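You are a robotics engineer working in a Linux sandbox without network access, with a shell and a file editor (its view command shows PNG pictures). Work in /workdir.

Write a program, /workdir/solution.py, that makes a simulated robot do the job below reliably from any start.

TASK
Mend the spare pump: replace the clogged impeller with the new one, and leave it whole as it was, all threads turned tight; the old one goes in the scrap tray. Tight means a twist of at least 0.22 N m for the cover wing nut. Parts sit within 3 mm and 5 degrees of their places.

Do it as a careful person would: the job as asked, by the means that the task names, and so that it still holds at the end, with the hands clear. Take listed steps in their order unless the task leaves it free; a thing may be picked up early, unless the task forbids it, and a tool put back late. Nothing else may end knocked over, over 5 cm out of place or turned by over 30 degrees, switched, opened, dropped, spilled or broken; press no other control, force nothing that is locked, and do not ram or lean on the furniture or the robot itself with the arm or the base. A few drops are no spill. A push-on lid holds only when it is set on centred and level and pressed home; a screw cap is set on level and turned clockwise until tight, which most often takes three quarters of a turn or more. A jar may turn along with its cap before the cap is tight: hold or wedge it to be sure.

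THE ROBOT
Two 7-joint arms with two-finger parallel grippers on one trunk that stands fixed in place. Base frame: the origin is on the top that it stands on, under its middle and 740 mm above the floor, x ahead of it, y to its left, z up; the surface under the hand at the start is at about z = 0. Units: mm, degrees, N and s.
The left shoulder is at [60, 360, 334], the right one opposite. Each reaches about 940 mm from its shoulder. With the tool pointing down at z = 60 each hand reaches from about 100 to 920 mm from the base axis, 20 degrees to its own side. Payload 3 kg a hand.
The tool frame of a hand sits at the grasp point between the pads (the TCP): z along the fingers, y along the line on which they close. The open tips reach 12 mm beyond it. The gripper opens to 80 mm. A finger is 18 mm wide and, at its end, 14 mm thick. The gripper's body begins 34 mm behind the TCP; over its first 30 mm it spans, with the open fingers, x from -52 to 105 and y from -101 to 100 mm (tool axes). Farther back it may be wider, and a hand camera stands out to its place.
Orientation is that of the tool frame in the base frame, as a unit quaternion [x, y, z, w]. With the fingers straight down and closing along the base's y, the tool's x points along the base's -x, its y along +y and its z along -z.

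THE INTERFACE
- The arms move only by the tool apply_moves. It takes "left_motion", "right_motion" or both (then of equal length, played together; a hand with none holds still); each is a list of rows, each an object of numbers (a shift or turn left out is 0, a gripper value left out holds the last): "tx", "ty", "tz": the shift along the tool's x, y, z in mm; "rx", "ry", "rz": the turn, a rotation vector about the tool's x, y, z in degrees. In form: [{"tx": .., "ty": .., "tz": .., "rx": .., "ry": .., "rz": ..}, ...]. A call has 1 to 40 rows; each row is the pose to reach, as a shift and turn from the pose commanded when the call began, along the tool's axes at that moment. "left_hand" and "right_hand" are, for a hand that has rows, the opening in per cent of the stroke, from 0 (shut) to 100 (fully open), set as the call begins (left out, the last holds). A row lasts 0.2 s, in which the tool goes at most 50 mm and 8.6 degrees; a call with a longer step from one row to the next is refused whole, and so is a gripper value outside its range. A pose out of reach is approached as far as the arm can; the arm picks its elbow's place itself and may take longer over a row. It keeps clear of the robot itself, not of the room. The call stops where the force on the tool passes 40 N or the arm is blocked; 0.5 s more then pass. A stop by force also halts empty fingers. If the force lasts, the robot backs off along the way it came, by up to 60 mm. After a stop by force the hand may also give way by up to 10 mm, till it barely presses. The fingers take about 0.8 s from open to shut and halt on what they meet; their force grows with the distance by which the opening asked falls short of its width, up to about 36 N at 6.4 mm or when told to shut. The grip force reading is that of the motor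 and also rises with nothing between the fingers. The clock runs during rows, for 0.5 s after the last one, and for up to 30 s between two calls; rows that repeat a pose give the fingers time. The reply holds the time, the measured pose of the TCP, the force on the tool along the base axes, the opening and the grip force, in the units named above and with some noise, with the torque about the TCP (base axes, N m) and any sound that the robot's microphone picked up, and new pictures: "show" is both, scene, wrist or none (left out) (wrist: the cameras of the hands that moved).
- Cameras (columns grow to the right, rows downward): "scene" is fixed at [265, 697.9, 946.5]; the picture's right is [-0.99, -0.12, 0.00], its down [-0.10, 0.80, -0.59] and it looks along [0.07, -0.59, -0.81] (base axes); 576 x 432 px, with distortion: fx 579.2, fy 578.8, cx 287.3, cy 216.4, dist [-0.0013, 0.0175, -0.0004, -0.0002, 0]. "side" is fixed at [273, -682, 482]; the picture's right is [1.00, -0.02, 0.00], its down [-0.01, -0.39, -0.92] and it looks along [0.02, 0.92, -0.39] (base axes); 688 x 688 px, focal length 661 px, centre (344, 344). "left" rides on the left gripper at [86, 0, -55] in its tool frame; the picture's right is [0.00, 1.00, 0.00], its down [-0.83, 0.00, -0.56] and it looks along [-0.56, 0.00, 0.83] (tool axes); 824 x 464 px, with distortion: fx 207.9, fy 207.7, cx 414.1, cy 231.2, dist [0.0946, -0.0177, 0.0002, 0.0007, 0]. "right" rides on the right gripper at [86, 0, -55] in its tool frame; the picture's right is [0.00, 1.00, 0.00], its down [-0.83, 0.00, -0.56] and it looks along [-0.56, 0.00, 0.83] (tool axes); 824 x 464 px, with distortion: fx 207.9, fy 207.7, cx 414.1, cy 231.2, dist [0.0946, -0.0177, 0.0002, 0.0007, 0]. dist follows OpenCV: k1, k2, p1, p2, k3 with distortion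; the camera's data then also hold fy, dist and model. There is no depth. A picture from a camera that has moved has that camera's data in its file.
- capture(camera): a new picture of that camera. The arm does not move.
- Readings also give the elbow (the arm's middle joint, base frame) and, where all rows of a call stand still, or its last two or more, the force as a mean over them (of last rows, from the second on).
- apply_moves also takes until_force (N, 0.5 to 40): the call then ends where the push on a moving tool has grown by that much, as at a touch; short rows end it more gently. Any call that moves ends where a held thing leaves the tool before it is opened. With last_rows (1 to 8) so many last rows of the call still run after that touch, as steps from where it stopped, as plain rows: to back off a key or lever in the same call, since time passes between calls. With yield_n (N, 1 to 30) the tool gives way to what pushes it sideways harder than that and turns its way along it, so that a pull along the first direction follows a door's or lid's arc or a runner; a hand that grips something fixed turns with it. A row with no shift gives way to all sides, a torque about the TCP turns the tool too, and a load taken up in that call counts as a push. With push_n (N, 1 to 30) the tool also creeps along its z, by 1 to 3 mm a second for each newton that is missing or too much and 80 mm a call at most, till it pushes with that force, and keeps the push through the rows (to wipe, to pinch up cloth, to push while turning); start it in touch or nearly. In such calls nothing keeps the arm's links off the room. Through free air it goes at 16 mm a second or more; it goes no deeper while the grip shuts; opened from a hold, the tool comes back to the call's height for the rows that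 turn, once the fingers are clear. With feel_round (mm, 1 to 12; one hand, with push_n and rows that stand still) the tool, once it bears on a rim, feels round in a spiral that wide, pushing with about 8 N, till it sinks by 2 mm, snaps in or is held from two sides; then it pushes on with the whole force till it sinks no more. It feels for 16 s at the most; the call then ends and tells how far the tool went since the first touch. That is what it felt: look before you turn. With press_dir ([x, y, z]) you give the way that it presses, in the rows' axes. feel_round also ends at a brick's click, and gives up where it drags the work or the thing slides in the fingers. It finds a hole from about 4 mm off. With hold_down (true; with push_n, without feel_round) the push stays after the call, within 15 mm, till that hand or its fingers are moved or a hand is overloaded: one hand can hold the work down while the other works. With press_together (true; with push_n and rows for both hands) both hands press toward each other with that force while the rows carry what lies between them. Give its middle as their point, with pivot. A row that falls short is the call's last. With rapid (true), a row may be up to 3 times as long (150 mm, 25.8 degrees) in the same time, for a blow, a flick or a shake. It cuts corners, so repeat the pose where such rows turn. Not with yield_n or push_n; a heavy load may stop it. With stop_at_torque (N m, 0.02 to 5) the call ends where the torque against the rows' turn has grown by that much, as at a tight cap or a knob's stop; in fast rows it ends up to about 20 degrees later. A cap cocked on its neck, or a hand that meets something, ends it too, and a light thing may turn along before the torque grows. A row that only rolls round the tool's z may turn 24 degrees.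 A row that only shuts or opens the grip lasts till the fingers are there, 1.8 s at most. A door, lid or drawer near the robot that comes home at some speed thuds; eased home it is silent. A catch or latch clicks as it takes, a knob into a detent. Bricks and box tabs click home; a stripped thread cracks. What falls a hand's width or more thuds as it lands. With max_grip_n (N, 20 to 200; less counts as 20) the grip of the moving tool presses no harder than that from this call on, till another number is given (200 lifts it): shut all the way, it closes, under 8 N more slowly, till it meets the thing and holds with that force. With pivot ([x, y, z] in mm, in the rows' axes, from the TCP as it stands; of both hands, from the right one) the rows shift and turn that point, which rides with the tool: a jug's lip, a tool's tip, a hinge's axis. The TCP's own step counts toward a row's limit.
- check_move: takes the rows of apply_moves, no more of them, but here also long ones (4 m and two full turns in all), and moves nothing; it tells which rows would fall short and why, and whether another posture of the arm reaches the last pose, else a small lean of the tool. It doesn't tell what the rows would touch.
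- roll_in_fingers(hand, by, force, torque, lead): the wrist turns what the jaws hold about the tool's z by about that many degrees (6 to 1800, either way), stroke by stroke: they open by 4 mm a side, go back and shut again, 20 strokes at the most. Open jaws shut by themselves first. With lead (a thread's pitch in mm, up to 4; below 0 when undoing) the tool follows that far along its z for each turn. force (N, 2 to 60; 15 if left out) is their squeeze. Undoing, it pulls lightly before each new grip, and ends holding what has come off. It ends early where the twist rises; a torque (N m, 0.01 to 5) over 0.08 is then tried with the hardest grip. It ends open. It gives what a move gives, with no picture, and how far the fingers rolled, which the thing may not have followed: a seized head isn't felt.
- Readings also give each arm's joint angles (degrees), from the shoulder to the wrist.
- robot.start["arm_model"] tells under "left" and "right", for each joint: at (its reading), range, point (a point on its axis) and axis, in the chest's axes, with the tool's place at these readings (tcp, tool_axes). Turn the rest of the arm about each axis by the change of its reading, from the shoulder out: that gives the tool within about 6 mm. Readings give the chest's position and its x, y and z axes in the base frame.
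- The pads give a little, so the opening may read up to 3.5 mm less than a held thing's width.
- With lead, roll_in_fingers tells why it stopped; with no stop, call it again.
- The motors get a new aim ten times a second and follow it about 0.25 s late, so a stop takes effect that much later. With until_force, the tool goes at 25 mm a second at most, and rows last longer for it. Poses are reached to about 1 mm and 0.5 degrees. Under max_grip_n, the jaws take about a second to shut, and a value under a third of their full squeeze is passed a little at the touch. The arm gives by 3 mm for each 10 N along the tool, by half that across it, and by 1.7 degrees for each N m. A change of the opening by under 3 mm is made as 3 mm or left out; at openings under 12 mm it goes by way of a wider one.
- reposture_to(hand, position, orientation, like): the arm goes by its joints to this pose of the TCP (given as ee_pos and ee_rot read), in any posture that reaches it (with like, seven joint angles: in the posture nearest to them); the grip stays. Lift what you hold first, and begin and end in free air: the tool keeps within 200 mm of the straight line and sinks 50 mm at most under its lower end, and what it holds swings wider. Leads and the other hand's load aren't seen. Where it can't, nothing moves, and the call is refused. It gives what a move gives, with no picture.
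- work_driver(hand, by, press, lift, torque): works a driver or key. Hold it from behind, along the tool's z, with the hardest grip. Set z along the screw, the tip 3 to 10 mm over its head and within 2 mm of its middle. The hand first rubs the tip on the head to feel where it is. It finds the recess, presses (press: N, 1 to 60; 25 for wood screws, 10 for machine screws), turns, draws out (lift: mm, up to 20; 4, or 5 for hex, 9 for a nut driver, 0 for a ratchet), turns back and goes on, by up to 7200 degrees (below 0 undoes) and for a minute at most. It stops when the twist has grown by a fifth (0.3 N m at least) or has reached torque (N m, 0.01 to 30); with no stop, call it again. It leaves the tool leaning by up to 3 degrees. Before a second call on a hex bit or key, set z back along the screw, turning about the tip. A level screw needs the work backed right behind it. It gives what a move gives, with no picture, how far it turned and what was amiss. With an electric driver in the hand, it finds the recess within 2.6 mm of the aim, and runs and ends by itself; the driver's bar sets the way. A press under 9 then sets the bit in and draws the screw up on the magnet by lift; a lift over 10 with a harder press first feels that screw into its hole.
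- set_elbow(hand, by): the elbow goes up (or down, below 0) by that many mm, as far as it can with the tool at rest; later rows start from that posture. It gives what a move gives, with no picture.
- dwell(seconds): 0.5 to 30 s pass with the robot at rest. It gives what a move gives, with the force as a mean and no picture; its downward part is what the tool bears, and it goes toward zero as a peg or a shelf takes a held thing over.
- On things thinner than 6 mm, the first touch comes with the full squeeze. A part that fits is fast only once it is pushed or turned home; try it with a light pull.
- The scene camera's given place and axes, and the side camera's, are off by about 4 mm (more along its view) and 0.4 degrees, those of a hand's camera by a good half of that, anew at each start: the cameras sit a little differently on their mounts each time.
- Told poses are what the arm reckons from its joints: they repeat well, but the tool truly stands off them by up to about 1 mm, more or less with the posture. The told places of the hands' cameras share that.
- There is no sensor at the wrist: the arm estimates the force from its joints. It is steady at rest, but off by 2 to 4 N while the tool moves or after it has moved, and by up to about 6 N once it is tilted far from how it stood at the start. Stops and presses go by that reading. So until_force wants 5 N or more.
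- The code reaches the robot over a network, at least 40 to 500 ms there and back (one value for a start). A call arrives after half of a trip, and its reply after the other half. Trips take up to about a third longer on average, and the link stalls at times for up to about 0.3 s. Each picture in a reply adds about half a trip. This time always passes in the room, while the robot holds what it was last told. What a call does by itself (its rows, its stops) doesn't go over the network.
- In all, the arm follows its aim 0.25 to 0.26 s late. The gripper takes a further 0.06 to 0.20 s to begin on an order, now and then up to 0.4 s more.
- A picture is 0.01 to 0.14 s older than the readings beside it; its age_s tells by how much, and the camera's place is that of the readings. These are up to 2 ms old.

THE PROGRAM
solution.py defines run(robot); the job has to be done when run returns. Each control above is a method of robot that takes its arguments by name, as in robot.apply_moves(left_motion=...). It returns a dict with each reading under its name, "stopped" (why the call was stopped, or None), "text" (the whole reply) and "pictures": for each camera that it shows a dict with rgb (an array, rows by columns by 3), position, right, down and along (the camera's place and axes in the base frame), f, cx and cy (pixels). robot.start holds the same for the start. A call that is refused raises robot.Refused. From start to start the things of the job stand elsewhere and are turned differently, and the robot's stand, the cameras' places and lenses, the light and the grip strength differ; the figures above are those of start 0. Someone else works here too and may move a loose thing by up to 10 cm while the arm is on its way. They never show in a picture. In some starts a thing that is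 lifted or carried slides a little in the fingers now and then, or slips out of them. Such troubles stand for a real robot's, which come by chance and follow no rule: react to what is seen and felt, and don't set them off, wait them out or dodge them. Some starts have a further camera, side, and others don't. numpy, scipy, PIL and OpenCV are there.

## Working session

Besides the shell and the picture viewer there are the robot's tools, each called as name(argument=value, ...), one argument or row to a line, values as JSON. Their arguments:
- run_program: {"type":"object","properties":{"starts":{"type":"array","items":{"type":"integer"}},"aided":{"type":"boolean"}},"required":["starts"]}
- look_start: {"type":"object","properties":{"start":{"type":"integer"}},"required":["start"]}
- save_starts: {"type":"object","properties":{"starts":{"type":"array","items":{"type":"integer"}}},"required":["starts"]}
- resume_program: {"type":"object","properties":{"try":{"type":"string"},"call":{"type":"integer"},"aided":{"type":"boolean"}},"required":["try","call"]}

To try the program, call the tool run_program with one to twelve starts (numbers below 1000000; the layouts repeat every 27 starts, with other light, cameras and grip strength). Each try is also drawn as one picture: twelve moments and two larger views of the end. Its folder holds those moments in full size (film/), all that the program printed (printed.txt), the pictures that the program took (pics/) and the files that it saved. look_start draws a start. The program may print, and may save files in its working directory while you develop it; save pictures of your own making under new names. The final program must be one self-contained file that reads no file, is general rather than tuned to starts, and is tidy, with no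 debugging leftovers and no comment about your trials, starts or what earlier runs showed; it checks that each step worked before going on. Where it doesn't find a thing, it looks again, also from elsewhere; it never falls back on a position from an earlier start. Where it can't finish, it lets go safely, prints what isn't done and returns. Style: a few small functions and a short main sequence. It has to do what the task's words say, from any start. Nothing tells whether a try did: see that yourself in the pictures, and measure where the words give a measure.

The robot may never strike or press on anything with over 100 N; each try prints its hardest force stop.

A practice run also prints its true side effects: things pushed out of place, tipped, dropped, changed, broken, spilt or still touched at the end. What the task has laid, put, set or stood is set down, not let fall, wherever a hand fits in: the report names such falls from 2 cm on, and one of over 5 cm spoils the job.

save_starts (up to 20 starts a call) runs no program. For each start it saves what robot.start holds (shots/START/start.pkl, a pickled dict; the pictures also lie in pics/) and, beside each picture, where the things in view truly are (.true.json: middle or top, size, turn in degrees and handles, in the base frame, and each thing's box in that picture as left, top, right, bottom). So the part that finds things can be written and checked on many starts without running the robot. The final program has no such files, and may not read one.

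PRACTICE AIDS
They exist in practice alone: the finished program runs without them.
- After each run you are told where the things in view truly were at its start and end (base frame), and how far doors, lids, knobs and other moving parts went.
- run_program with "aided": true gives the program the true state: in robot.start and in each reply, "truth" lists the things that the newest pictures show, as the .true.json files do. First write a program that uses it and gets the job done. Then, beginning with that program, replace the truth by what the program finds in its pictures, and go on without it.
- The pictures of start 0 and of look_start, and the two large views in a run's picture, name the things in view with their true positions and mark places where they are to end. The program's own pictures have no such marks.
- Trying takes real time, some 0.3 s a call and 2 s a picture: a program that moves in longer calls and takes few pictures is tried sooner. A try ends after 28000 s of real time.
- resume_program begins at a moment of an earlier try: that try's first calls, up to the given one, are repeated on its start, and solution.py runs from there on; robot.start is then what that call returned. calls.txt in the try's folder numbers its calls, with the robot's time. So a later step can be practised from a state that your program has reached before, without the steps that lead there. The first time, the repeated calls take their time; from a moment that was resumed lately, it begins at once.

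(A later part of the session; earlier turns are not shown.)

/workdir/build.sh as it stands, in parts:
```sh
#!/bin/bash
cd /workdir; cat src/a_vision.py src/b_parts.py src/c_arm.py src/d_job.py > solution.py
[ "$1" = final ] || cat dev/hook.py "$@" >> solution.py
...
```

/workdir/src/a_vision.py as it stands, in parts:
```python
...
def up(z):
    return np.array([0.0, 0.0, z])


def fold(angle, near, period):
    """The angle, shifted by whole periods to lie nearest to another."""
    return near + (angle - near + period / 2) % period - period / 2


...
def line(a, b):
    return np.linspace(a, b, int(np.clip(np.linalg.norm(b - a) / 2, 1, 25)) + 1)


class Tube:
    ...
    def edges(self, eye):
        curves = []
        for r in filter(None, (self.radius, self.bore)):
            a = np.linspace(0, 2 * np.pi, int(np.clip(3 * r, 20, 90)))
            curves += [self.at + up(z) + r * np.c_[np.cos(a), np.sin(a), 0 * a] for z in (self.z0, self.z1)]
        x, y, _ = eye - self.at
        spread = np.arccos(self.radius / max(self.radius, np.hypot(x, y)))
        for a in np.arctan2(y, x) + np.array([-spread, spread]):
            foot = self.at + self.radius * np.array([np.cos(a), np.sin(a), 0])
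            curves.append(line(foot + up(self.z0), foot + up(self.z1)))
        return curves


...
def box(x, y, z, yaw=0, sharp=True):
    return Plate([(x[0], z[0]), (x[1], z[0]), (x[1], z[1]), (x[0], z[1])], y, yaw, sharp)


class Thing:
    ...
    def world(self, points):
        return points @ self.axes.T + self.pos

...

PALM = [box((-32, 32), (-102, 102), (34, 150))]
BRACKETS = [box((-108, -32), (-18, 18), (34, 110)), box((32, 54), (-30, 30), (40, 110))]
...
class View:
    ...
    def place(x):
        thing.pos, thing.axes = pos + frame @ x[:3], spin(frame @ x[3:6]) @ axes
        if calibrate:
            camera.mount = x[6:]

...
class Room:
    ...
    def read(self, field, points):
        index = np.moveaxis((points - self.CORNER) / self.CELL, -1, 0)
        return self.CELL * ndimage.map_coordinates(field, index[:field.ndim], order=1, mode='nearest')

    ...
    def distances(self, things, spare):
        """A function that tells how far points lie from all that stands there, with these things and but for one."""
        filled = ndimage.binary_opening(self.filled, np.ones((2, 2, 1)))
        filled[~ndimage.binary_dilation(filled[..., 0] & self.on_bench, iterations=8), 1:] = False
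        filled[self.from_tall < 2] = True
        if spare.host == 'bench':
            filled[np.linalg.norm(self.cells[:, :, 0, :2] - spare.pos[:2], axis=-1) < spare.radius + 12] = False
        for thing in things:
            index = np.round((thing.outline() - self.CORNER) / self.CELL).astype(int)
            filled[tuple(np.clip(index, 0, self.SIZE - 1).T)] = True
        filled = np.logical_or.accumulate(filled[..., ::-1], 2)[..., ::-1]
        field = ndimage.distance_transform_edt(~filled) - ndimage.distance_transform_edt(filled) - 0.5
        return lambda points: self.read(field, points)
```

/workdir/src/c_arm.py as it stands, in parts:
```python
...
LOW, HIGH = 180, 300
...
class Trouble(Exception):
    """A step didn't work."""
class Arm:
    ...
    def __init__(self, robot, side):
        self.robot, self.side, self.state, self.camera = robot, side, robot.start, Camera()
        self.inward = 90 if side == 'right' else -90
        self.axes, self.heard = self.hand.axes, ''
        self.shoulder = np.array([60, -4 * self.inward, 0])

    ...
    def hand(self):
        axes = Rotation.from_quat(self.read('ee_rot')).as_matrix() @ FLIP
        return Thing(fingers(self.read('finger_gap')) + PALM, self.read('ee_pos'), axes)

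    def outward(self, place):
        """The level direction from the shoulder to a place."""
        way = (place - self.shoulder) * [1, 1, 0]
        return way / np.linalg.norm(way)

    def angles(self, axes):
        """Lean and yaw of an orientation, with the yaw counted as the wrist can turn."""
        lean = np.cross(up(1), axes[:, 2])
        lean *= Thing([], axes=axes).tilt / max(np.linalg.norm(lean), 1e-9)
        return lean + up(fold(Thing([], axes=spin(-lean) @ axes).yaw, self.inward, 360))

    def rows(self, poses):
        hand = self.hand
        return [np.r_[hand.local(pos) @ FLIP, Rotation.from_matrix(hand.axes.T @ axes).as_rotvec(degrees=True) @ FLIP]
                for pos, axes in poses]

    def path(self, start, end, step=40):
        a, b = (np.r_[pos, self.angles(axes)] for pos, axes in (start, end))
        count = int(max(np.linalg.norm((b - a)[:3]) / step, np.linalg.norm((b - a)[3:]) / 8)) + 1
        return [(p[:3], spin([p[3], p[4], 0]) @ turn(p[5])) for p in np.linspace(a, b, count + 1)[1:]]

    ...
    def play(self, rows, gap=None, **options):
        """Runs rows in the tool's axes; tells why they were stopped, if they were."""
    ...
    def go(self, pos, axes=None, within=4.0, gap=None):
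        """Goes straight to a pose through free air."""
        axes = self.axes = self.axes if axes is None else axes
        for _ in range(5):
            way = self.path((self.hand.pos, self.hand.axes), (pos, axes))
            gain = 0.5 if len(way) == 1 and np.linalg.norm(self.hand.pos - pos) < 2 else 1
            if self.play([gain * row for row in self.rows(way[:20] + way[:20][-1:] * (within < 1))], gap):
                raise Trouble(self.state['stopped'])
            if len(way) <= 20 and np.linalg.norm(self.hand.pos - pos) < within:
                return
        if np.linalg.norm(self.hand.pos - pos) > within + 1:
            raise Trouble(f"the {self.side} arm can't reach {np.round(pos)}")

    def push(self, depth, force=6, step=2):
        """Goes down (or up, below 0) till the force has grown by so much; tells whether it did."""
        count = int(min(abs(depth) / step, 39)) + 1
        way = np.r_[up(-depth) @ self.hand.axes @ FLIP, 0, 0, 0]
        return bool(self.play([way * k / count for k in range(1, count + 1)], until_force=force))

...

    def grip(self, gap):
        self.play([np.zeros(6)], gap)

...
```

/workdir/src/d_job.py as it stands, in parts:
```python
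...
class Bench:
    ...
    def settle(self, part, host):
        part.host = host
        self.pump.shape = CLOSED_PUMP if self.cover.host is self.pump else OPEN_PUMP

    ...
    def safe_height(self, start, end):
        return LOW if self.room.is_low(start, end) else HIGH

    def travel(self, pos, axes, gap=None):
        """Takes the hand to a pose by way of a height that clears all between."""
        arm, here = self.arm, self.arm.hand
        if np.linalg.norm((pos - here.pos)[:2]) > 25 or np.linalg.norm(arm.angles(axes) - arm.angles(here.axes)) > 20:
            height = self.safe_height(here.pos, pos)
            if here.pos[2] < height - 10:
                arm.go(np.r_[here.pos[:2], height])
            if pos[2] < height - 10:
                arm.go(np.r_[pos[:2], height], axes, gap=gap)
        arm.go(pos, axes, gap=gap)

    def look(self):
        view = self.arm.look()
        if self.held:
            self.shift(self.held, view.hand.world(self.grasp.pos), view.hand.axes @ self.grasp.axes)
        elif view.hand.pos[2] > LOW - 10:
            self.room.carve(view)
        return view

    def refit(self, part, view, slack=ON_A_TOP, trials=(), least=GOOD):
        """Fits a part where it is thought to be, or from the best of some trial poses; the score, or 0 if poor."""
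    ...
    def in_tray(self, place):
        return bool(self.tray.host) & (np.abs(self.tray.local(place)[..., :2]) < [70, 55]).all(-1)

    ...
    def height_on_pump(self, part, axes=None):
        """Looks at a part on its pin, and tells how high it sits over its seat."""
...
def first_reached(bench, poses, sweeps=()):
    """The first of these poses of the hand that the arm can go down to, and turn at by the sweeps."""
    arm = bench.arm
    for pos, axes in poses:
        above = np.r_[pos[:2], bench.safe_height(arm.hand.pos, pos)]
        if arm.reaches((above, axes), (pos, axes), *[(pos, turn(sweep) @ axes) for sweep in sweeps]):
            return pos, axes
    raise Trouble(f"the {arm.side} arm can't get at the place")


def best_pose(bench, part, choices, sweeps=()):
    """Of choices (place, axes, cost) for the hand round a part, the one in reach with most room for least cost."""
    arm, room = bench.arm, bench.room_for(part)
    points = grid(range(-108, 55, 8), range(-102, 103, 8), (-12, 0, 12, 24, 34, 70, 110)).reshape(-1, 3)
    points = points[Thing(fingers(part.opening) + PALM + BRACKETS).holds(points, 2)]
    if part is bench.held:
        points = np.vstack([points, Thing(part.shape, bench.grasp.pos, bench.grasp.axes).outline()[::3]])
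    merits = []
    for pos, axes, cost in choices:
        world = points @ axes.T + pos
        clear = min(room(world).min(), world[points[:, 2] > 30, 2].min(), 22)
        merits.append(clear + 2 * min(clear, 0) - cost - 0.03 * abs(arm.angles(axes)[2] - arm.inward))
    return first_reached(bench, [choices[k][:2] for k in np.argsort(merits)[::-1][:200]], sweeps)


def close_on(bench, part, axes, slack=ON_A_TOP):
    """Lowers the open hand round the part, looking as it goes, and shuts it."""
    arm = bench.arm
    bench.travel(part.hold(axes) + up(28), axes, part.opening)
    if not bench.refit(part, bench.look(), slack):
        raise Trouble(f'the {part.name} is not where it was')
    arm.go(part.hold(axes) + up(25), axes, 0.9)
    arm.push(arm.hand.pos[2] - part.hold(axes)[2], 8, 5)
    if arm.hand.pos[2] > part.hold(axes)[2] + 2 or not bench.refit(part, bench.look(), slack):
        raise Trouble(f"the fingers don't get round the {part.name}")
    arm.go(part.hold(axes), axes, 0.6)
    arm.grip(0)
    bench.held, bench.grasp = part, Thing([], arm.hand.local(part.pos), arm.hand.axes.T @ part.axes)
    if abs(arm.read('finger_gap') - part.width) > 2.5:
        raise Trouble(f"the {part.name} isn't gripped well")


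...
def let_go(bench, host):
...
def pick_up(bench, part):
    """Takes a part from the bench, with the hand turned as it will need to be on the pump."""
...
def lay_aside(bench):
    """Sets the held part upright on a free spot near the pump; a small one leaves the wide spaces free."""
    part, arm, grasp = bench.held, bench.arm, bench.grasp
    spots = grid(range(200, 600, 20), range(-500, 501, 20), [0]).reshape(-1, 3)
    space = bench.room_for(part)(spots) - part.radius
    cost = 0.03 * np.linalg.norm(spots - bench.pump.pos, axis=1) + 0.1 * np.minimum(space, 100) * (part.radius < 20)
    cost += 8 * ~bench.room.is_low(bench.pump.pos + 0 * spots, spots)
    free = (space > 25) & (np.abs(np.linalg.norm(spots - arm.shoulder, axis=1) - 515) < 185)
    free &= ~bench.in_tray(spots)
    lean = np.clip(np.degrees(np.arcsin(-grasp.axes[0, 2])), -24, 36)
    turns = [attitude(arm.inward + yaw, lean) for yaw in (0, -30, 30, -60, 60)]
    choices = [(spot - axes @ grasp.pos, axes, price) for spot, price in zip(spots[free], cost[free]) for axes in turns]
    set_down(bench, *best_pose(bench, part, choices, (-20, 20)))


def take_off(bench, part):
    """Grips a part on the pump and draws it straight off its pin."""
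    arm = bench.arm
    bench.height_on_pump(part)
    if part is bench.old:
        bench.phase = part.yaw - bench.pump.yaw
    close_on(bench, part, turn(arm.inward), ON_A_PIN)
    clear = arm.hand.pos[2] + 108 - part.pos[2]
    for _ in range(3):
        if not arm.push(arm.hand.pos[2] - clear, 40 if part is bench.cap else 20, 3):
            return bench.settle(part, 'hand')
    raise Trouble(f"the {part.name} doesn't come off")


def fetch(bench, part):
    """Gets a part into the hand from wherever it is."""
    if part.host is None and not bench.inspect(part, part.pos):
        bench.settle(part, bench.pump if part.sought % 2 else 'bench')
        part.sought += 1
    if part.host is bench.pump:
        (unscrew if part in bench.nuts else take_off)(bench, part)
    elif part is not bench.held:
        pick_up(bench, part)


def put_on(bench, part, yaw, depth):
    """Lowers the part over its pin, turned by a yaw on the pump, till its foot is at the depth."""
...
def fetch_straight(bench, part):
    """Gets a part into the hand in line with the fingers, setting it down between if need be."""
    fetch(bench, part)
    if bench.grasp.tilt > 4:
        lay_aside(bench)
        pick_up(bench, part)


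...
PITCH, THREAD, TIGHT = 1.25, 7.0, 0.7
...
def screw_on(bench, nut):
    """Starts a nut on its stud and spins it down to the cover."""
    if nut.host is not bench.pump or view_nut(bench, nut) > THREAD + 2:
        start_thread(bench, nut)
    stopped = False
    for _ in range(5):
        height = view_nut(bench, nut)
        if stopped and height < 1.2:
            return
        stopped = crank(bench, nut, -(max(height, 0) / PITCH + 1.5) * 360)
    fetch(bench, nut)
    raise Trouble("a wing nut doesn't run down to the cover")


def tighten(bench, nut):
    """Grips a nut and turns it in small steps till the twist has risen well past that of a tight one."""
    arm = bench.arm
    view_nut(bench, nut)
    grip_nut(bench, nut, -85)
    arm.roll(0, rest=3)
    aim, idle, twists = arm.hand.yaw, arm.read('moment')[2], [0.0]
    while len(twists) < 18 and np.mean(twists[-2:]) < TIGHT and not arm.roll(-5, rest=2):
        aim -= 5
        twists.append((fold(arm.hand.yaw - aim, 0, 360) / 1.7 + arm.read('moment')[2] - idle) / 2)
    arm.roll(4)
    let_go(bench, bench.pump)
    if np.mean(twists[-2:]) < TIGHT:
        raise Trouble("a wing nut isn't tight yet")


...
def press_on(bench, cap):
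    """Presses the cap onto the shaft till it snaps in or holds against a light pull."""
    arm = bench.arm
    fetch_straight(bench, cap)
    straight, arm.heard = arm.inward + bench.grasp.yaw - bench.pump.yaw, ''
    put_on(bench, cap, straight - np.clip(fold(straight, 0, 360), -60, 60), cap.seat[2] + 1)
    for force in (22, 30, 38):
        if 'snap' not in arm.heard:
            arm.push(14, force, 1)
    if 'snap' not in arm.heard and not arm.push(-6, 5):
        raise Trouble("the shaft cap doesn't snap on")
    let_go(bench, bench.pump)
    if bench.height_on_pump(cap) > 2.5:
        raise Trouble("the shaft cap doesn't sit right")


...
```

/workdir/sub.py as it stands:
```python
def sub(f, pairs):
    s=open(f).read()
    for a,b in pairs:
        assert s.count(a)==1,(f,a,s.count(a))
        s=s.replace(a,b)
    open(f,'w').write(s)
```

```bash
cd /workdir && grep -n -B7 -A14 "SAY" runs/024_start26/log.txt | sed -E 's/ +/ /g; s/, /,/g' | cut -c1-190; grep -n "crank" runs/024_start21/log.txt | sed -E 's/ +/ /g; s/, /,/g' | tail -24 | cut -c1-150
```

```text
342-#301 501.1 pick_up>close_on>go p=[420.0,-220.2,67.6] y=89.8 t=0.1 F=[1.9,-1.0,-0.5] Mz=0.13 gap=64.4 
343-#302 503.1 pick_up>close_on>push p=[420.5,-220.3,42.2] y=89.8 t=0.1 F=[1.2,-0.9,0.0] Mz=0.06 gap=64.4 
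344-#303 504.1 close_on>look>look p=[420.3,-220.5,42.3] y=89.8 t=0.1 F=[1.1,-1.0,0.1] Mz=0.05 gap=64.4 
345- FIT cover q=0.90 n=0 at [ 420.3 -220.1 0. ] yaw=-0.1 tilt=0.0 err=[ 0.3 -0.1 0. ] eyaw=-0 tilt=0
346-#304 505.4 pick_up>close_on>go p=[420.3,-220.5,42.2] y=89.8 t=0.1 F=[1.2,-0.9,-0.1] Mz=0.05 gap=64.4 
347-#305 507.1 pick_up>close_on>grip p=[420.5,-220.0,42.2] y=90.0 t=0.3 F=[-0.8,-2.5,2.0] Mz=0.08 gap=38.1 
348-#306 508.6 watch_pump>travel>go p=[419.8,-219.8,167.5] y=90.0 t=0.2 F=[0.8,-0.6,-0.2] Mz=-0.15 gap=0.0 ['stopped in row 4 (right hand): the held thing left the tool']
349: SAY Trouble: a part slipped out of the fingers
350-#307 509.6 regroup>go p=[419.5,-219.9,180.3] y=89.8 t=0.2 F=[-1.0,-0.5,-0.3] Mz=-0.07 gap=0.0 
351-#309 510.7 inspect>travel>go p=[419.7,-219.2,193.9] y=90.0 t=0.2 F=[1.2,-1.4,-1.0] Mz=0.03 gap=0.0 
352-#310 511.7 inspect>look>look p=[419.6,-219.3,193.6] y=89.9 t=0.2 F=[1.3,-1.4,-1.0] Mz=0.03 gap=0.0 
353- FIT cover q=0.91 n=20 at [ 419.8 -219.6 0. ] yaw=3.2 tilt=0.0 err=[-0.2 -0.6 0. ] eyaw=0 tilt=0
354-#312 514.3 inspect>travel>go p=[419.6,-219.3,193.6] y=90.0 t=0.2 F=[1.2,-1.5,-1.0] Mz=0.04 gap=0.0 
355-#313 515.3 inspect>look>look p=[419.6,-219.3,193.6] y=89.9 t=0.2 F=[1.1,-1.5,-0.9] Mz=0.03 gap=0.0 
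356- FIT cover q=0.90 n=0 at [ 419.8 -219.6 0. ] yaw=3.2 tilt=0.0 err=[-0.2 -0.6 0. ] eyaw=0 tilt=0
357-#315 517.5 close_on>travel>go p=[419.9,-219.7,70.4] y=93.4 t=0.0 F=[1.3,-1.7,0.7] Mz=0.09 gap=64.0 
358-#316 518.4 close_on>look>look p=[419.8,-220.1,70.6] y=93.4 t=0.0 F=[1.1,-1.2,0.5] Mz=0.08 gap=64.0 
359- FIT cover q=0.91 n=0 at [ 419.8 -219.4 0. ] yaw=3.2 tilt=0.0 err=[-0.2 -0.4 0. ] eyaw=0 tilt=0
360-#317 519.8 pick_up>close_on>go p=[420.5,-219.3,67.7] y=93.4 t=0.0 F=[0.9,-0.6,0.2] Mz=0.14 gap=64.0 
361-#318 521.7 pick_up>close_on>push p=[419.8,-218.8,42.7] y=93.4 t=0.0 F=[-0.3,-0.4,0.9] Mz=0.0 gap=64.0 
362-#319 522.7 close_on>look>look p=[419.6,-219.1,42.7] y=93.4 t=0.0 F=[-0.4,-0.3,0.8] Mz=0.0 gap=64.0 
363- FIT cover q=0.89 n=0 at [ 419.7 -219.2 0. ] yaw=3.2 tilt=0.0 err=[-0.3 -0.2 0. ] eyaw=0 tilt=0
127:#119 202.9 unscrew>crank>push p=[254.7,153.8,118.7] y=90.1 t=0.3 F=[-1.3,0.5,-1.4] Mz=0.14 gap=0.0 
128:#120 223.0 fetch>unscrew>crank p=[272.1,127.7,121.6] y=90.2 t=0.3 F=[-2.6,-3.5,0.7] Mz=0.16 gap=0.0 
129:#121 242.4 fetch>unscrew>crank p=[234.6,109.7,125.4] y=90.2 t=0.3 F=[-3.8,-0.8,2.2] Mz=0.05 gap=0.0 
130:#122 243.4 unscrew>crank>go p=[230.0,110.5,125.3] y=90.2 t=0.4 F=[-1.9,0.2,-1.5] Mz=-0.02 gap=0.0 
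131:#123 244.4 unscrew>crank>go p=[230.2,109.9,152.6] y=90.2 t=0.3 F=[-0.8,0.1,-1.3] Mz=0.17 gap=0.0 
158:#147 271.5 unscrew>crank>go p=[262.5,153.8,152.7] y=90.2 t=0.2 F=[-1.9,0.8,-1.6] Mz=0.05 gap=0.0 
159:#148 273.4 unscrew>crank>push p=[262.3,153.9,125.9] y=90.2 t=0.0 F=[-4.8,0.8,-0.6] Mz=0.15 gap=0.0 
160:#149 278.1 fetch>unscrew>crank p=[236.4,110.4,125.5] y=90.2 t=0.2 F=[-1.0,0.9,-0.1] Mz=-0.05 gap=0.0 
161:#150 279.1 unscrew>crank>go p=[228.5,109.7,125.5] y=90.2 t=0.2 F=[-0.7,1.1,-0.2] Mz=0.11 gap=0.0 
162:#151 280.0 unscrew>crank>go p=[228.4,109.7,153.6] y=90.1 t=0.5 F=[-1.8,0.4,-1.6] Mz=-0.06 gap=0.0 
458:#402 640.2 screw_on>crank>go p=[221.6,288.5,152.1] y=89.8 t=0.2 F=[-1.5,-1.3,-1.0] Mz=0.02 gap=0.0 
459:#403 642.2 screw_on>crank>push p=[221.1,289.2,123.8] y=89.8 t=0.2 F=[-3.5,-0.1,-1.4] Mz=0.08 gap=0.0 
460:#404 657.3 screw_on>crank p=[235.4,290.8,121.7] y=89.8 t=0.5 F=[-4.4,1.0,-2.8] Mz=0.09 gap=0.0 
461:#405 673.8 screw_on>crank p=[272.4,283.2,119.6] y=89.8 t=0.1 F=[-1.4,-0.3,-2.4] Mz=0.15 gap=0.0 
462:#406 677.7 screw_on>crank p=[239.4,251.0,117.1] y=89.4 t=0.5 F=[-5.7,-4.5,-0.4] Mz=0.19 gap=0.0 ['stopped in row 7 (right hand): TOUCH']
463:#407 678.8 screw_on>crank>go p=[255.9,248.6,117.0] y=90.3 t=0.3 F=[-0.3,0.9,-1.1] Mz=-0.02 gap=0.0 
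464:#408 679.9 screw_on>crank>go p=[256.1,248.9,146.0] y=89.8 t=0.4 F=[-1.4,0.2,-2.4] Mz=0.09 gap=0.0 
500:#440 720.1 screw_on>crank>go p=[221.3,152.5,152.6] y=89.8 t=0.4 F=[-1.3,0.1,-2.4] Mz=-0.04 gap=0.0 
501:#441 722.2 screw_on>crank>push p=[221.1,152.9,124.3] y=89.8 t=0.4 F=[-1.3,0.1,-0.6] Mz=0.15 gap=0.0 
502:#442 738.7 screw_on>crank p=[270.1,148.3,121.9] y=89.9 t=0.4 F=[-3.5,1.1,-1.4] Mz=-0.11 gap=0.0 
503:#443 754.7 screw_on>crank p=[266.7,112.6,118.7] y=89.8 t=0.4 F=[-0.4,-1.2,-0.9] Mz=-0.07 gap=0.0 
504:#444 765.2 screw_on>crank p=[215.7,125.3,119.0] y=89.4 t=0.4 F=[-3.7,-2.1,0.1] Mz=0.02 gap=0.0 ['stopped in row 20 (right hand): TOUCH']
505:#445 766.3 screw_on>crank>go p=[216.2,118.8,118.2] y=89.8 t=0.1 F=[-2.6,0.0,-1.2] Mz=-0.1 gap=0.0 
506:#446 767.4 screw_on>crank>go p=[216.2,118.2,146.5] y=89.8 t=0.3 F=[-0.9,1.6,-2.9] Mz=-0.25 gap=0.0 
```

```bash
cd /workdir && cp -r src dev/src_024 && python3 - <<'E'
from sub import sub
sub('src/a_vision.py',[
("""        x, y, _ = eye - self.at
        spread = np.arccos(self.radius / max(self.radius, np.hypot(x, y)))
        for a in np.arctan2(y, x) + np.array([-spread, spread]):
            foot = self.at + self.radius * np.array([np.cos(a), np.sin(a), 0])
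            curves.append(line(foot + up(self.z0), foot + up(self.z1)))
        return curves
""","""        x, y, _ = eye - self.at
        if np.hypot(x, y) > 1.2 * self.radius:
            for a in np.arctan2(y, x) + np.arccos(self.radius / np.hypot(x, y)) * np.array([-1, 1]):
                foot = self.at + self.radius * np.array([np.cos(a), np.sin(a), 0])
                curves.append(line(foot + up(self.z0), foot + up(self.z1)))
        return curves
"""),
("""        filled[self.from_tall < 2] = True
""","""        filled[self.from_tall < 2] = True
        filled[np.linalg.norm(np.abs(self.cells[:, :, 0, :2]) - SHOULDER, axis=-1) < 135] = True
"""),
("PALM = [box(","SHOULDER = np.array([60, 360])\nPALM = [box("),
])
sub('src/c_arm.py',[
("self.shoulder = np.array([60, -4 * self.inward, 0])","self.shoulder = np.r_[SHOULDER * [1, -np.sign(self.inward)], 0]"),
("""    def angles(self, axes):""","""    def over(self, place, height):
        \"\"\"The point at a height over a place, drawn in toward the shoulder where it would be out of reach.\"\"\"
        excess = np.linalg.norm((place - self.shoulder)[:2]) - np.interp(height, (LOW, HIGH), (800, 760))
        return np.r_[place[:2], height] - max(excess, 0) * self.outward(place)

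    def angles(self, axes):"""),
("""        for _ in range(5):
            way = self.path((self.hand.pos, self.hand.axes), (pos, axes))
""","""        start, idle = self.hand, self.read('force')
        for _ in range(5):
            way = self.path((self.hand.pos, self.hand.axes), (pos, axes))
"""),
("""                raise Trouble(self.state['stopped'])
""","""                raise Trouble(self.state['stopped'])
            force = self.read('force')[:2]
            if min(np.linalg.norm(force), np.linalg.norm(force - idle[:2])) > 11:
                self.play(self.rows(self.path((self.hand.pos, self.hand.axes), (start.pos, start.axes))[:2]))
                raise Trouble('the hand has met something on its way')
"""),
("""    def grip(self, gap):""","""    def snapped(self):
        \"\"\"Whether the last that was heard of a push fit is that it went home.\"\"\"
        return self.heard.rfind('snap') > self.heard.rfind('pop')

    def grip(self, gap):"""),
])
sub('src/d_job.py',[
("arm.go(np.r_[here.pos[:2], height])","arm.go(arm.over(here.pos, height))"),
("arm.go(np.r_[pos[:2], height], axes, gap=gap)","arm.go(arm.over(pos, height), axes, gap=gap)"),
("above = np.r_[pos[:2], bench.safe_height(arm.hand.pos, pos)]","above = arm.over(pos, bench.safe_height(arm.hand.pos, pos))"),
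("""        clear = min(room(world).min(), world[points[:, 2] > 30, 2].min(), 22)
        merits.append(clear + 2 * min(clear, 0) - cost - 0.03 * abs(arm.angles(axes)[2] - arm.inward))
""","""        clear = min(room(world).min(), world[points[:, 2] > 30, 2].min())
        worth = np.interp(clear, (-100, 0, 8, 22), (-400, 0, 12, 20))
        merits.append(worth - cost - 0.03 * abs(arm.angles(axes)[2] - arm.inward))
"""),
("""    if not bench.refit(part, bench.look(), slack):
        raise Trouble(f'the {part.name} is not where it was')
""","""    if not bench.refit(part, bench.look(), slack):
        bench.settle(part, None)
        raise Trouble(f'the {part.name} is not where it was')
"""),
("""    free &= ~bench.in_tray(spots)
""","""    free &= ~bench.in_tray(spots) & (np.linalg.norm(spots - arm.shoulder * [1, -1, 1], axis=1) > 270)
    cost += 10 * (np.linalg.norm((spots - part.pos)[:, :2], axis=1) < 60)
"""),
("""    fetch(bench, part)
    if bench.grasp.tilt > 4:
        lay_aside(bench)
        pick_up(bench, part)
""","""    for _ in range(3):
        fetch(bench, part)
        if bench.grasp.tilt < 4:
            return
        lay_aside(bench)
    raise Trouble(f"the {part.name} can't be taken straight")
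"""),
("""    if np.mean(twists[-2:]) < TIGHT:
        raise""","""    if np.mean(twists[-2:]) < TIGHT:
        screw_on(bench, nut)
        raise"""),
("""    \"\"\"Presses the cap onto the shaft till it snaps in or holds against a light pull.\"\"\"
    arm = bench.arm
    fetch_straight(bench, cap)
    straight, arm.heard = arm.inward + bench.grasp.yaw - bench.pump.yaw, ''
    put_on(bench, cap, straight - np.clip(fold(straight, 0, 360), -60, 60), cap.seat[2] + 1)
    for force in (22, 30, 38):
        if 'snap' not in arm.heard:
            arm.push(14, force, 1)
    if 'snap' not in arm.heard and not arm.push(-6, 5):
        raise Trouble("the shaft cap doesn't snap on")
    let_go(bench, bench.pump)
    if bench.height_on_pump(cap) > 2.5:
        raise Trouble("the shaft cap doesn't sit right")
""","""    \"\"\"Sets the cap on the shaft, and presses it with the shut fingers till it snaps in.\"\"\"
    arm = bench.arm
    fetch_straight(bench, cap)
    straight, arm.heard = arm.inward + bench.grasp.yaw - bench.pump.yaw, ''
    put_on(bench, cap, straight - np.clip(fold(straight, 0, 360), -60, 60), cap.seat[2] + 1)
    let_go(bench, bench.pump)
    if bench.height_on_pump(cap) > 3.5:
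        raise Trouble("the shaft cap doesn't sit right")
    arm.go(bench.pump.world(cap.seat + up(34)), within=0.9, gap=0)
    for force, step in ((20, 1), (30, 1), (38, 1), (38, 3)):
        if not arm.snapped():
            arm.push(30, force, step)
    arm.go(arm.hand.pos + up(25))
    if bench.height_on_pump(cap) > 2 or not arm.snapped():
        raise Trouble("the shaft cap doesn't snap on")
"""),
])
E
./build.sh; cat dev/*.py | grep -n "def run" ; ls dev; sed -n 1,12p runs/024_start24/calls.txt; grep -n "press_on\|pick_up>close_on>grip" runs/024_start24/log.txt | head; grep -c . runs/024_start24/calls.txt
```

```text
1187 solution.py
1:def run(robot):
19:def run(robot):
37:def run(robot):
47:def run(robot):
56:def run(robot):
66:def run(robot):
97:def run(robot):
126:def run(robot):
136:def run(robot):
151:def run(robot):
173:def run(robot):
208:def run(robot):
226:def run(robot):
243:def run(robot):
336:def run(robot):
e1.py
e10.py
e11.py
e12.py
e13.py
e14.py
e2.py
e3.py
e4.py
e5.py
e6.py
e7.py
e8.py
e9.py
hook.py
lib0.py
shapes.py
src_022
src_024
vis.py
1 1.5 s apply_moves
2 1.6 s check_move
3 2.6 s apply_moves
4 2.6 s check_move
5 5.6 s apply_moves
6 5.7 s check_move
7 8.6 s apply_moves
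8 8.7 s check_move
9 9.6 s apply_moves
10 9.7 s check_move
11 10.5 s apply_moves
12 10.6 s check_move
195:#177 295.1 pick_up>close_on>grip p=[232.8, 286.8, 44.3] y=144.2 t=11.5 F=[-1.4, -2.4, 0.8] Mz=-0.05 gap=36.7 
298:#266 407.1 pick_up>close_on>grip p=[87.9, 68.3, 30.7] y=-122.7 t=12.2 F=[-2.1, -0.4, -0.4] Mz=-0.08 gap=21.6 
323:#289 435.2 pick_up>close_on>grip p=[579.7, -100.3, 29.3] y=74.6 t=0.4 F=[-2.0, -0.7, -2.0] Mz=-0.08 gap=20.2 
353:#314 471.7 pick_up>close_on>grip p=[300.8, -119.9, 12.9] y=29.7 t=0.2 F=[0.0, -2.5, -1.5] Mz=-0.06 gap=20.4 
360:#319 480.7 press_on>put_on>go p=[244.5, 149.7, 120.4] y=89.7 t=0.2 F=[-0.8, -0.2, -2.3] Mz=0.04 gap=20.4 
361:#320 481.7 press_on>put_on>go p=[244.5, 149.7, 120.5] y=89.7 t=0.2 F=[-0.7, -0.1, -2.4] Mz=0.03 gap=20.4 
362:#321 482.7 press_on>put_on>go p=[244.5, 149.7, 121.5] y=89.7 t=0.2 F=[-1.3, -0.3, -2.1] Mz=0.05 gap=20.4 
363:#322 483.8 press_on>put_on>go p=[244.1, 149.6, 120.8] y=89.7 t=0.2 F=[-0.2, -0.4, -3.7] Mz=-0.11 gap=20.4 
364:#323 486.0 press_on>put_on>push p=[244.2, 150.2, 110.7] y=89.7 t=0.2 F=[-0.3, -0.2, -1.9] Mz=0.0 gap=20.4 ['stopped in row 8 (right hand): TOUCH']
365:#324 488.9 press_on>push p=[244.3, 150.1, 109.6] y=89.7 t=0.3 F=[-0.8, -0.3, -1.1] Mz=-0.12 gap=20.4 ['stopped in row 12 (right hand): TOUCH']
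962
```

run_program(
  starts=[19,21,24,18,14,101,102,103,104,105,106,107],
  aided=true,
)

```text
start 19: the program ran to its end; ended at 1062 s after 918 calls; force stops 0; side effects: none; picture: runs/025_start19/film.png
truly, at the start (base frame, mm): new impeller middle [134.0, 89.0, 15.0], turned -1.0 degrees; pump cover middle [295.0, 200.0, 106.0], turned -90.0 degrees; shaft cap middle [295.0, 200.0, 105.0], turned -90.0 degrees; cover wing nut middle [295.0, 268.0, 105.0], turned -90.0 degrees; cover wing nut middle [295.0, 132.0, 105.0], turned -90.0 degrees; clogged impeller middle [295.0, 200.0, 81.0], turned -90.0 degrees; scrap top [267.0, -25.0, 4.0], turned -72.0 degrees; pump leaflet middle [538.0, 298.0, 133.0], turned -85.0 degrees
truly, at the end (base frame, mm): new impeller middle [295.0, 201.0, 81.0], turned -90.0 degrees; pump cover middle [295.0, 201.0, 106.0], turned -90.0 degrees; shaft cap middle [295.0, 200.0, 105.0], turned -90.0 degrees; cover wing nut middle [295.0, 268.0, 105.0], turned 135.0 degrees; cover wing nut middle [295.0, 132.0, 105.0], turned -45.0 degrees; clogged impeller middle [268.0, -24.0, 19.0], turned -90.0 degrees; scrap top [267.0, -25.0, 4.0], turned -72.0 degrees; spare pump body middle [308.0, 200.0, 53.0], turned -90.0 degrees; scrap tray middle [267.0, -25.0, 14.0], turned -72.0 degrees; pump leaflet middle [538.0, 298.0, 133.0], turned -85.0 degrees; penlight middle [240.0, -160.0, 11.0], turned 1.0 degrees; grease tub middle [80.0, -120.0, 35.0], turned -86.0 degrees
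Trouble: the cover is not where it was

start 21: the program ran to its end; ended at 839 s after 976 calls; force stops 0; side effects: none; picture: runs/025_start21/film.png
truly, at the start (base frame, mm): new impeller middle [101.0, 132.0, 15.0], turned -164.0 degrees; pump cover middle [245.0, 200.0, 106.0], turned -90.0 degrees; shaft cap middle [245.0, 200.0, 105.0], turned -90.0 degrees; cover wing nut middle [245.0, 268.0, 105.0], turned -90.0 degrees; cover wing nut middle [245.0, 132.0, 105.0], turned -90.0 degrees; scrap top [322.0, -37.0, 4.0], turned -92.0 degrees; pump leaflet middle [598.0, 201.0, 133.0], turned -104.0 degrees; scrap tray middle [322.0, -37.0, 14.0], turned -92.0 degrees; spare pump body middle [258.0, 200.0, 53.0], turned -90.0 degrees
truly, at the end (base frame, mm): new impeller middle [245.0, 200.0, 81.0], turned -151.0 degrees; pump cover middle [245.0, 200.0, 106.0], turned -90.0 degrees; shaft cap middle [245.0, 200.0, 105.0], turned -90.0 degrees; cover wing nut middle [245.0, 268.0, 105.0], turned 135.0 degrees; cover wing nut middle [245.0, 132.0, 105.0], turned 107.0 degrees; clogged impeller middle [322.0, -37.0, 19.0], turned -90.0 degrees; scrap top [322.0, -37.0, 4.0], turned -92.0 degrees; spare pump body middle [258.0, 200.0, 53.0], turned -90.0 degrees; scrap tray middle [322.0, -37.0, 14.0], turned -92.0 degrees; penlight middle [190.0, -160.0, 11.0], turned 1.0 degrees; pump leaflet middle [598.0, 201.0, 133.0], turned -104.0 degrees; grease tub middle [30.0, -120.0, 35.0], turned -86.0 degrees

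start 24: the program ran to its end; ended at 760 s after 917 calls; force stops 0; side effects: none; picture: runs/025_start24/film.png
truly, at the start (base frame, mm): new impeller middle [112.0, 3.0, 15.0], turned -72.0 degrees; pump cover middle [245.0, 150.0, 106.0], turned -90.0 degrees; cover wing nut middle [245.0, 218.0, 105.0], turned -90.0 degrees; cover wing nut middle [245.0, 82.0, 105.0], turned -90.0 degrees; scrap top [441.0, -77.0, 4.0], turned -120.0 degrees; pump leaflet middle [505.0, 270.0, 133.0], turned -100.0 degrees; scrap tray middle [441.0, -77.0, 14.0], turned -120.0 degrees
truly, at the end (base frame, mm): new impeller middle [245.0, 150.0, 81.0], turned -151.0 degrees; pump cover middle [246.0, 150.0, 106.0], turned -90.0 degrees; shaft cap middle [245.0, 150.0, 105.0], turned -90.0 degrees; cover wing nut middle [245.0, 218.0, 105.0], turned -39.0 degrees; cover wing nut middle [245.0, 82.0, 105.0], turned -63.0 degrees; clogged impeller middle [442.0, -76.0, 19.0], turned -90.0 degrees; scrap top [441.0, -77.0, 4.0], turned -120.0 degrees; spare pump body middle [259.0, 150.0, 53.0], turned -90.0 degrees; pump leaflet middle [505.0, 270.0, 133.0], turned -100.0 degrees; scrap tray middle [441.0, -77.0, 14.0], turned -120.0 degrees; penlight middle [190.0, -210.0, 11.0], turned 1.0 degrees; grease tub middle [30.0, -170.0, 35.0], turned -86.0 degrees

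start 18: the program ran to its end; ended at 891 s after 908 calls; force stops 0; side effects: none; picture: runs/025_start18/film.png
truly, at the start (base frame, mm): new impeller middle [85.0, 133.0, 15.0], turned 31.0 degrees; pump cover middle [245.0, 150.0, 106.0], turned -90.0 degrees; shaft cap middle [245.0, 150.0, 105.0], turned -90.0 degrees; cover wing nut middle [245.0, 218.0, 105.0], turned -90.0 degrees; cover wing nut middle [245.0, 82.0, 105.0], turned -90.0 degrees; scrap top [347.0, -90.0, 4.0], turned -84.0 degrees; pump leaflet middle [544.0, 104.0, 133.0], turned -92.0 degrees; scrap tray middle [347.0, -90.0, 14.0], turned -84.0 degrees
truly, at the end (base frame, mm): new impeller middle [245.0, 150.0, 81.0], turned 30.0 degrees; pump cover middle [245.0, 150.0, 106.0], turned -90.0 degrees; shaft cap middle [245.0, 150.0, 106.0], turned -74.0 degrees; cover wing nut middle [245.0, 218.0, 105.0], turned 152.0 degrees; cover wing nut middle [245.0, 82.0, 105.0], turned -47.0 degrees; clogged impeller middle [348.0, -90.0, 19.0], turned -135.0 degrees; scrap top [347.0, -90.0, 4.0], turned -84.0 degrees; spare pump body middle [259.0, 150.0, 53.0], turned -90.0 degrees; scrap tray middle [347.0, -90.0, 14.0], turned -84.0 degrees; pump leaflet middle [544.0, 104.0, 133.0], turned -92.0 degrees; penlight middle [190.0, -210.0, 11.0], turned 1.0 degrees; grease tub middle [30.0, -170.0, 35.0], turned -86.0 degrees

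start 14: the program ran to its end; ended at 899 s after 899 calls; force stops 0; side effects: none; picture: runs/025_start14/film.png
truly, at the start (base frame, mm): new impeller middle [144.0, -96.0, 15.0], turned 146.0 degrees; pump cover middle [195.0, 150.0, 106.0], turned -90.0 degrees; shaft cap middle [195.0, 150.0, 105.0], turned -90.0 degrees; cover wing nut middle [195.0, 218.0, 105.0], turned -90.0 degrees; cover wing nut middle [195.0, 82.0, 105.0], turned -90.0 degrees; scrap top [278.0, -72.0, 4.0], turned -98.0 degrees; pump leaflet middle [521.0, 201.0, 133.0], turned -99.0 degrees; scrap tray middle [278.0, -72.0, 14.0], turned -98.0 degrees
truly, at the end (base frame, mm): new impeller middle [195.0, 150.0, 81.0], turned 30.0 degrees; pump cover middle [195.0, 149.0, 106.0], turned -90.0 degrees; shaft cap middle [195.0, 150.0, 105.0], turned -94.0 degrees; cover wing nut middle [195.0, 218.0, 105.0], turned 127.0 degrees; cover wing nut middle [195.0, 82.0, 105.0], turned -44.0 degrees; clogged impeller middle [278.0, -71.0, 19.0], turned -105.0 degrees; scrap top [278.0, -72.0, 4.0], turned -98.0 degrees; spare pump body middle [209.0, 150.0, 53.0], turned -90.0 degrees; scrap tray middle [278.0, -72.0, 14.0], turned -98.0 degrees; pump leaflet middle [521.0, 201.0, 133.0], turned -99.0 degrees; penlight middle [140.0, -210.0, 11.0], turned 1.0 degrees; grease tub middle [-20.0, -170.0, 35.0], turned -86.0 degrees

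start 101: the program ran to its end; ended at 858 s after 874 calls; force stops 0; side effects: none; picture: runs/025_start101/film.png
truly, at the start (base frame, mm): new impeller middle [283.0, 391.0, 15.0], turned 68.0 degrees; pump cover middle [295.0, 200.0, 106.0], turned -90.0 degrees; shaft cap middle [295.0, 200.0, 105.0], turned -90.0 degrees; cover wing nut middle [295.0, 268.0, 105.0], turned -90.0 degrees; cover wing nut middle [295.0, 132.0, 105.0], turned -90.0 degrees; scrap top [263.0, -27.0, 4.0], turned -76.0 degrees; pump leaflet middle [588.0, 293.0, 133.0], turned -86.0 degrees; spare pump body middle [308.0, 200.0, 53.0], turned -90.0 degrees; scrap tray middle [263.0, -27.0, 14.0], turned -76.0 degrees
truly, at the end (base frame, mm): new impeller middle [295.0, 200.0, 81.0], turned -30.0 degrees; pump cover middle [296.0, 201.0, 106.0], turned -90.0 degrees; shaft cap middle [295.0, 200.0, 105.0], turned -97.0 degrees; cover wing nut middle [295.0, 268.0, 105.0], turned 133.0 degrees; cover wing nut middle [295.0, 132.0, 105.0], turned -42.0 degrees; clogged impeller middle [264.0, -27.0, 19.0], turned -90.0 degrees; scrap top [264.0, -27.0, 4.0], turned -76.0 degrees; spare pump body middle [308.0, 200.0, 53.0], turned -90.0 degrees; scrap tray middle [264.0, -27.0, 14.0], turned -76.0 degrees; pump leaflet middle [588.0, 293.0, 133.0], turned -86.0 degrees; penlight middle [240.0, -160.0, 11.0], turned 1.0 degrees; grease tub middle [80.0, -120.0, 35.0], turned -86.0 degrees

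start 102: the program ran to its end; ended at 949 s after 886 calls; force stops 0; side effects: none; picture: runs/025_start102/film.png
truly, at the start (base frame, mm): new impeller middle [101.0, 132.0, 15.0], turned -164.0 degrees; pump cover middle [245.0, 200.0, 106.0], turned -90.0 degrees; shaft cap middle [245.0, 200.0, 105.0], turned -90.0 degrees; cover wing nut middle [245.0, 268.0, 105.0], turned -90.0 degrees; cover wing nut middle [245.0, 132.0, 105.0], turned -90.0 degrees; scrap top [322.0, -37.0, 4.0], turned -92.0 degrees; pump leaflet middle [598.0, 201.0, 133.0], turned -104.0 degrees; scrap tray middle [322.0, -37.0, 14.0], turned -92.0 degrees; spare pump body middle [258.0, 200.0, 53.0], turned -90.0 degrees
truly, at the end (base frame, mm): new impeller middle [245.0, 200.0, 81.0], turned 30.0 degrees; pump cover middle [245.0, 200.0, 106.0], turned -90.0 degrees; shaft cap middle [245.0, 200.0, 105.0], turned -111.0 degrees; cover wing nut middle [245.0, 268.0, 105.0], turned 130.0 degrees; cover wing nut middle [245.0, 132.0, 105.0], turned -51.0 degrees; clogged impeller middle [322.0, -36.0, 19.0], turned -90.0 degrees; scrap top [322.0, -37.0, 4.0], turned -92.0 degrees; spare pump body middle [258.0, 200.0, 53.0], turned -90.0 degrees; scrap tray middle [322.0, -37.0, 14.0], turned -92.0 degrees; pump leaflet middle [598.0, 201.0, 133.0], turned -104.0 degrees; penlight middle [190.0, -160.0, 11.0], turned 1.0 degrees; grease tub middle [30.0, -120.0, 35.0], turned -86.0 degrees
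Trouble: the right arm can't reach [102. 132. 180.]

start 103: the program ran to its end; ended at 1159 s after 1134 calls; force stops 0; side effects: none; picture: runs/025_start103/film.png
truly, at the start (base frame, mm): new impeller middle [119.0, -12.0, 15.0], turned 7.0 degrees; pump cover middle [245.0, 150.0, 106.0], turned -90.0 degrees; shaft cap middle [245.0, 150.0, 105.0], turned -90.0 degrees; cover wing nut middle [245.0, 218.0, 105.0], turned -90.0 degrees; cover wing nut middle [245.0, 82.0, 105.0], turned -90.0 degrees; scrap top [280.0, -49.0, 4.0], turned -117.0 degrees; pump leaflet middle [521.0, 234.0, 133.0], turned -98.0 degrees
truly, at the end (base frame, mm): new impeller middle [245.0, 151.0, 81.0], turned -151.0 degrees; pump cover middle [245.0, 152.0, 106.0], turned -91.0 degrees; shaft cap middle [245.0, 151.0, 105.0], turned -90.0 degrees; cover wing nut middle [246.0, 219.0, 105.0], turned 134.0 degrees; cover wing nut middle [244.0, 83.0, 105.0], turned -54.0 degrees; clogged impeller middle [281.0, -48.0, 19.0], turned -90.0 degrees; scrap top [280.0, -49.0, 4.0], turned -117.0 degrees; spare pump body middle [258.0, 150.0, 53.0], turned -91.0 degrees; scrap tray middle [280.0, -49.0, 14.0], turned -117.0 degrees; pump leaflet middle [521.0, 234.0, 133.0], turned -98.0 degrees; penlight middle [190.0, -210.0, 11.0], turned 1.0 degrees; grease tub middle [30.0, -170.0, 35.0], turned -86.0 degrees
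Trouble: the new impeller is not where it was
Trouble: a part slipped out of the fingers
Trouble: the wing nut is not where it was

start 104: the program ran to its end; ended at 953 s after 976 calls; force stops 0; side effects: none; picture: runs/025_start104/film.png
truly, at the start (base frame, mm): new impeller middle [220.0, -7.0, 15.0], turned 93.0 degrees; pump cover middle [245.0, 150.0, 106.0], turned -90.0 degrees; shaft cap middle [245.0, 150.0, 105.0], turned -90.0 degrees; cover wing nut middle [245.0, 218.0, 105.0], turned -90.0 degrees; cover wing nut middle [245.0, 82.0, 105.0], turned -90.0 degrees; scrap top [382.0, -114.0, 4.0], turned -102.0 degrees; pump leaflet middle [605.0, 57.0, 133.0], turned -82.0 degrees; scrap tray middle [382.0, -114.0, 14.0], turned -102.0 degrees
truly, at the end (base frame, mm): new impeller middle [244.0, 150.0, 81.0], turned 90.0 degrees; pump cover middle [244.0, 150.0, 106.0], turned -90.0 degrees; shaft cap middle [245.0, 150.0, 105.0], turned -90.0 degrees; cover wing nut middle [245.0, 218.0, 105.0], turned 128.0 degrees; cover wing nut middle [244.0, 82.0, 105.0], turned -58.0 degrees; clogged impeller middle [382.0, -113.0, 19.0], turned -135.0 degrees; scrap top [382.0, -114.0, 4.0], turned -102.0 degrees; spare pump body middle [258.0, 150.0, 53.0], turned -90.0 degrees; scrap tray middle [382.0, -114.0, 14.0], turned -102.0 degrees; penlight middle [190.0, -210.0, 11.0], turned 1.0 degrees; pump leaflet middle [605.0, 57.0, 133.0], turned -82.0 degrees; grease tub middle [30.0, -170.0, 35.0], turned -86.0 degrees
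Trouble: a part slipped out of the fingers
Trouble: the wing nut has slid in the fingers

start 105: the program ran to its end; ended at 802 s after 907 calls; force stops 0; side effects: none; picture: runs/025_start105/film.png
truly, at the start (base frame, mm): new impeller middle [112.0, 3.0, 15.0], turned -72.0 degrees; pump cover middle [245.0, 150.0, 106.0], turned -90.0 degrees; shaft cap middle [245.0, 150.0, 105.0], turned -90.0 degrees; cover wing nut middle [245.0, 218.0, 105.0], turned -90.0 degrees; cover wing nut middle [245.0, 82.0, 105.0], turned -90.0 degrees; scrap top [441.0, -77.0, 4.0], turned -120.0 degrees; pump leaflet middle [505.0, 270.0, 133.0], turned -100.0 degrees; scrap tray middle [441.0, -77.0, 14.0], turned -120.0 degrees
truly, at the end (base frame, mm): new impeller middle [245.0, 151.0, 81.0], turned 150.0 degrees; pump cover middle [245.0, 151.0, 106.0], turned -90.0 degrees; shaft cap middle [245.0, 150.0, 105.0], turned -90.0 degrees; cover wing nut middle [245.0, 218.0, 105.0], turned 127.0 degrees; cover wing nut middle [245.0, 82.0, 105.0], turned -62.0 degrees; clogged impeller middle [443.0, -76.0, 19.0], turned -90.0 degrees; scrap top [442.0, -76.0, 4.0], turned -120.0 degrees; spare pump body middle [258.0, 150.0, 53.0], turned -90.0 degrees; pump leaflet middle [505.0, 270.0, 133.0], turned -100.0 degrees; scrap tray middle [442.0, -76.0, 14.0], turned -120.0 degrees; penlight middle [190.0, -210.0, 11.0], turned 1.0 degrees; grease tub middle [30.0, -170.0, 35.0], turned -86.0 degrees

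start 106: the program ran to its end; ended at 909 s after 941 calls; force stops 0; side effects: none; picture: runs/025_start106/film.png
truly, at the start (base frame, mm): new impeller middle [239.0, -28.0, 15.0], turned -1.0 degrees; pump cover middle [295.0, -200.0, 106.0], turned -90.0 degrees; shaft cap middle [295.0, -200.0, 105.0], turned -90.0 degrees; cover wing nut middle [295.0, -132.0, 105.0], turned -90.0 degrees; cover wing nut middle [295.0, -268.0, 105.0], turned -90.0 degrees; scrap top [484.0, -371.0, 4.0], turned -88.0 degrees; pump leaflet middle [670.0, -173.0, 133.0], turned -88.0 degrees; spare pump body middle [309.0, -200.0, 53.0], turned -90.0 degrees; scrap tray middle [484.0, -371.0, 14.0], turned -88.0 degrees; penlight middle [240.0, -560.0, 11.0], turned 1.0 degrees
truly, at the end (base frame, mm): new impeller middle [296.0, -200.0, 81.0], turned -30.0 degrees; pump cover middle [295.0, -201.0, 106.0], turned -90.0 degrees; cover wing nut middle [295.0, -132.0, 105.0], turned 140.0 degrees; cover wing nut middle [295.0, -268.0, 105.0], turned 130.0 degrees; clogged impeller middle [470.0, -349.0, 19.0], turned -15.0 degrees; scrap top [484.0, -371.0, 4.0], turned -88.0 degrees; spare pump body middle [308.0, -200.0, 53.0], turned -90.0 degrees; scrap tray middle [484.0, -371.0, 14.0], turned -88.0 degrees; penlight middle [240.0, -560.0, 11.0], turned 1.0 degrees; grease tub middle [80.0, -520.0, 35.0], turned -86.0 degrees; pump leaflet middle [670.0, -173.0, 133.0], turned -88.0 degrees

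start 107: the program ran to its end; ended at 916 s after 946 calls; force stops 0; side effects: none; picture: runs/025_start107/film.png
truly, at the start (base frame, mm): new impeller middle [154.0, 6.0, 15.0], turned 111.0 degrees; pump cover middle [295.0, 150.0, 106.0], turned -90.0 degrees; shaft cap middle [295.0, 150.0, 105.0], turned -90.0 degrees; cover wing nut middle [295.0, 218.0, 105.0], turned -90.0 degrees; cover wing nut middle [295.0, 82.0, 105.0], turned -90.0 degrees; scrap top [328.0, -53.0, 4.0], turned -109.0 degrees; pump leaflet middle [619.0, 269.0, 133.0], turned -93.0 degrees; spare pump body middle [308.0, 150.0, 53.0], turned -90.0 degrees; scrap tray middle [328.0, -53.0, 14.0], turned -109.0 degrees
truly, at the end (base frame, mm): new impeller middle [295.0, 150.0, 81.0], turned 30.0 degrees; pump cover middle [294.0, 150.0, 106.0], turned -90.0 degrees; shaft cap middle [295.0, 150.0, 105.0], turned -114.0 degrees; cover wing nut middle [295.0, 218.0, 105.0], turned 131.0 degrees; cover wing nut middle [295.0, 82.0, 105.0], turned -50.0 degrees; clogged impeller middle [327.0, -53.0, 19.0], turned -95.0 degrees; scrap top [328.0, -53.0, 4.0], turned -109.0 degrees; spare pump body middle [308.0, 150.0, 53.0], turned -90.0 degrees; scrap tray middle [328.0, -53.0, 14.0], turned -109.0 degrees; penlight middle [240.0, -210.0, 11.0], turned 1.0 degrees; grease tub middle [80.0, -170.0, 35.0], turned -86.0 degrees; pump leaflet middle [619.0, 269.0, 133.0], turned -93.0 degrees
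Trouble: a part slipped out of the fingers
```

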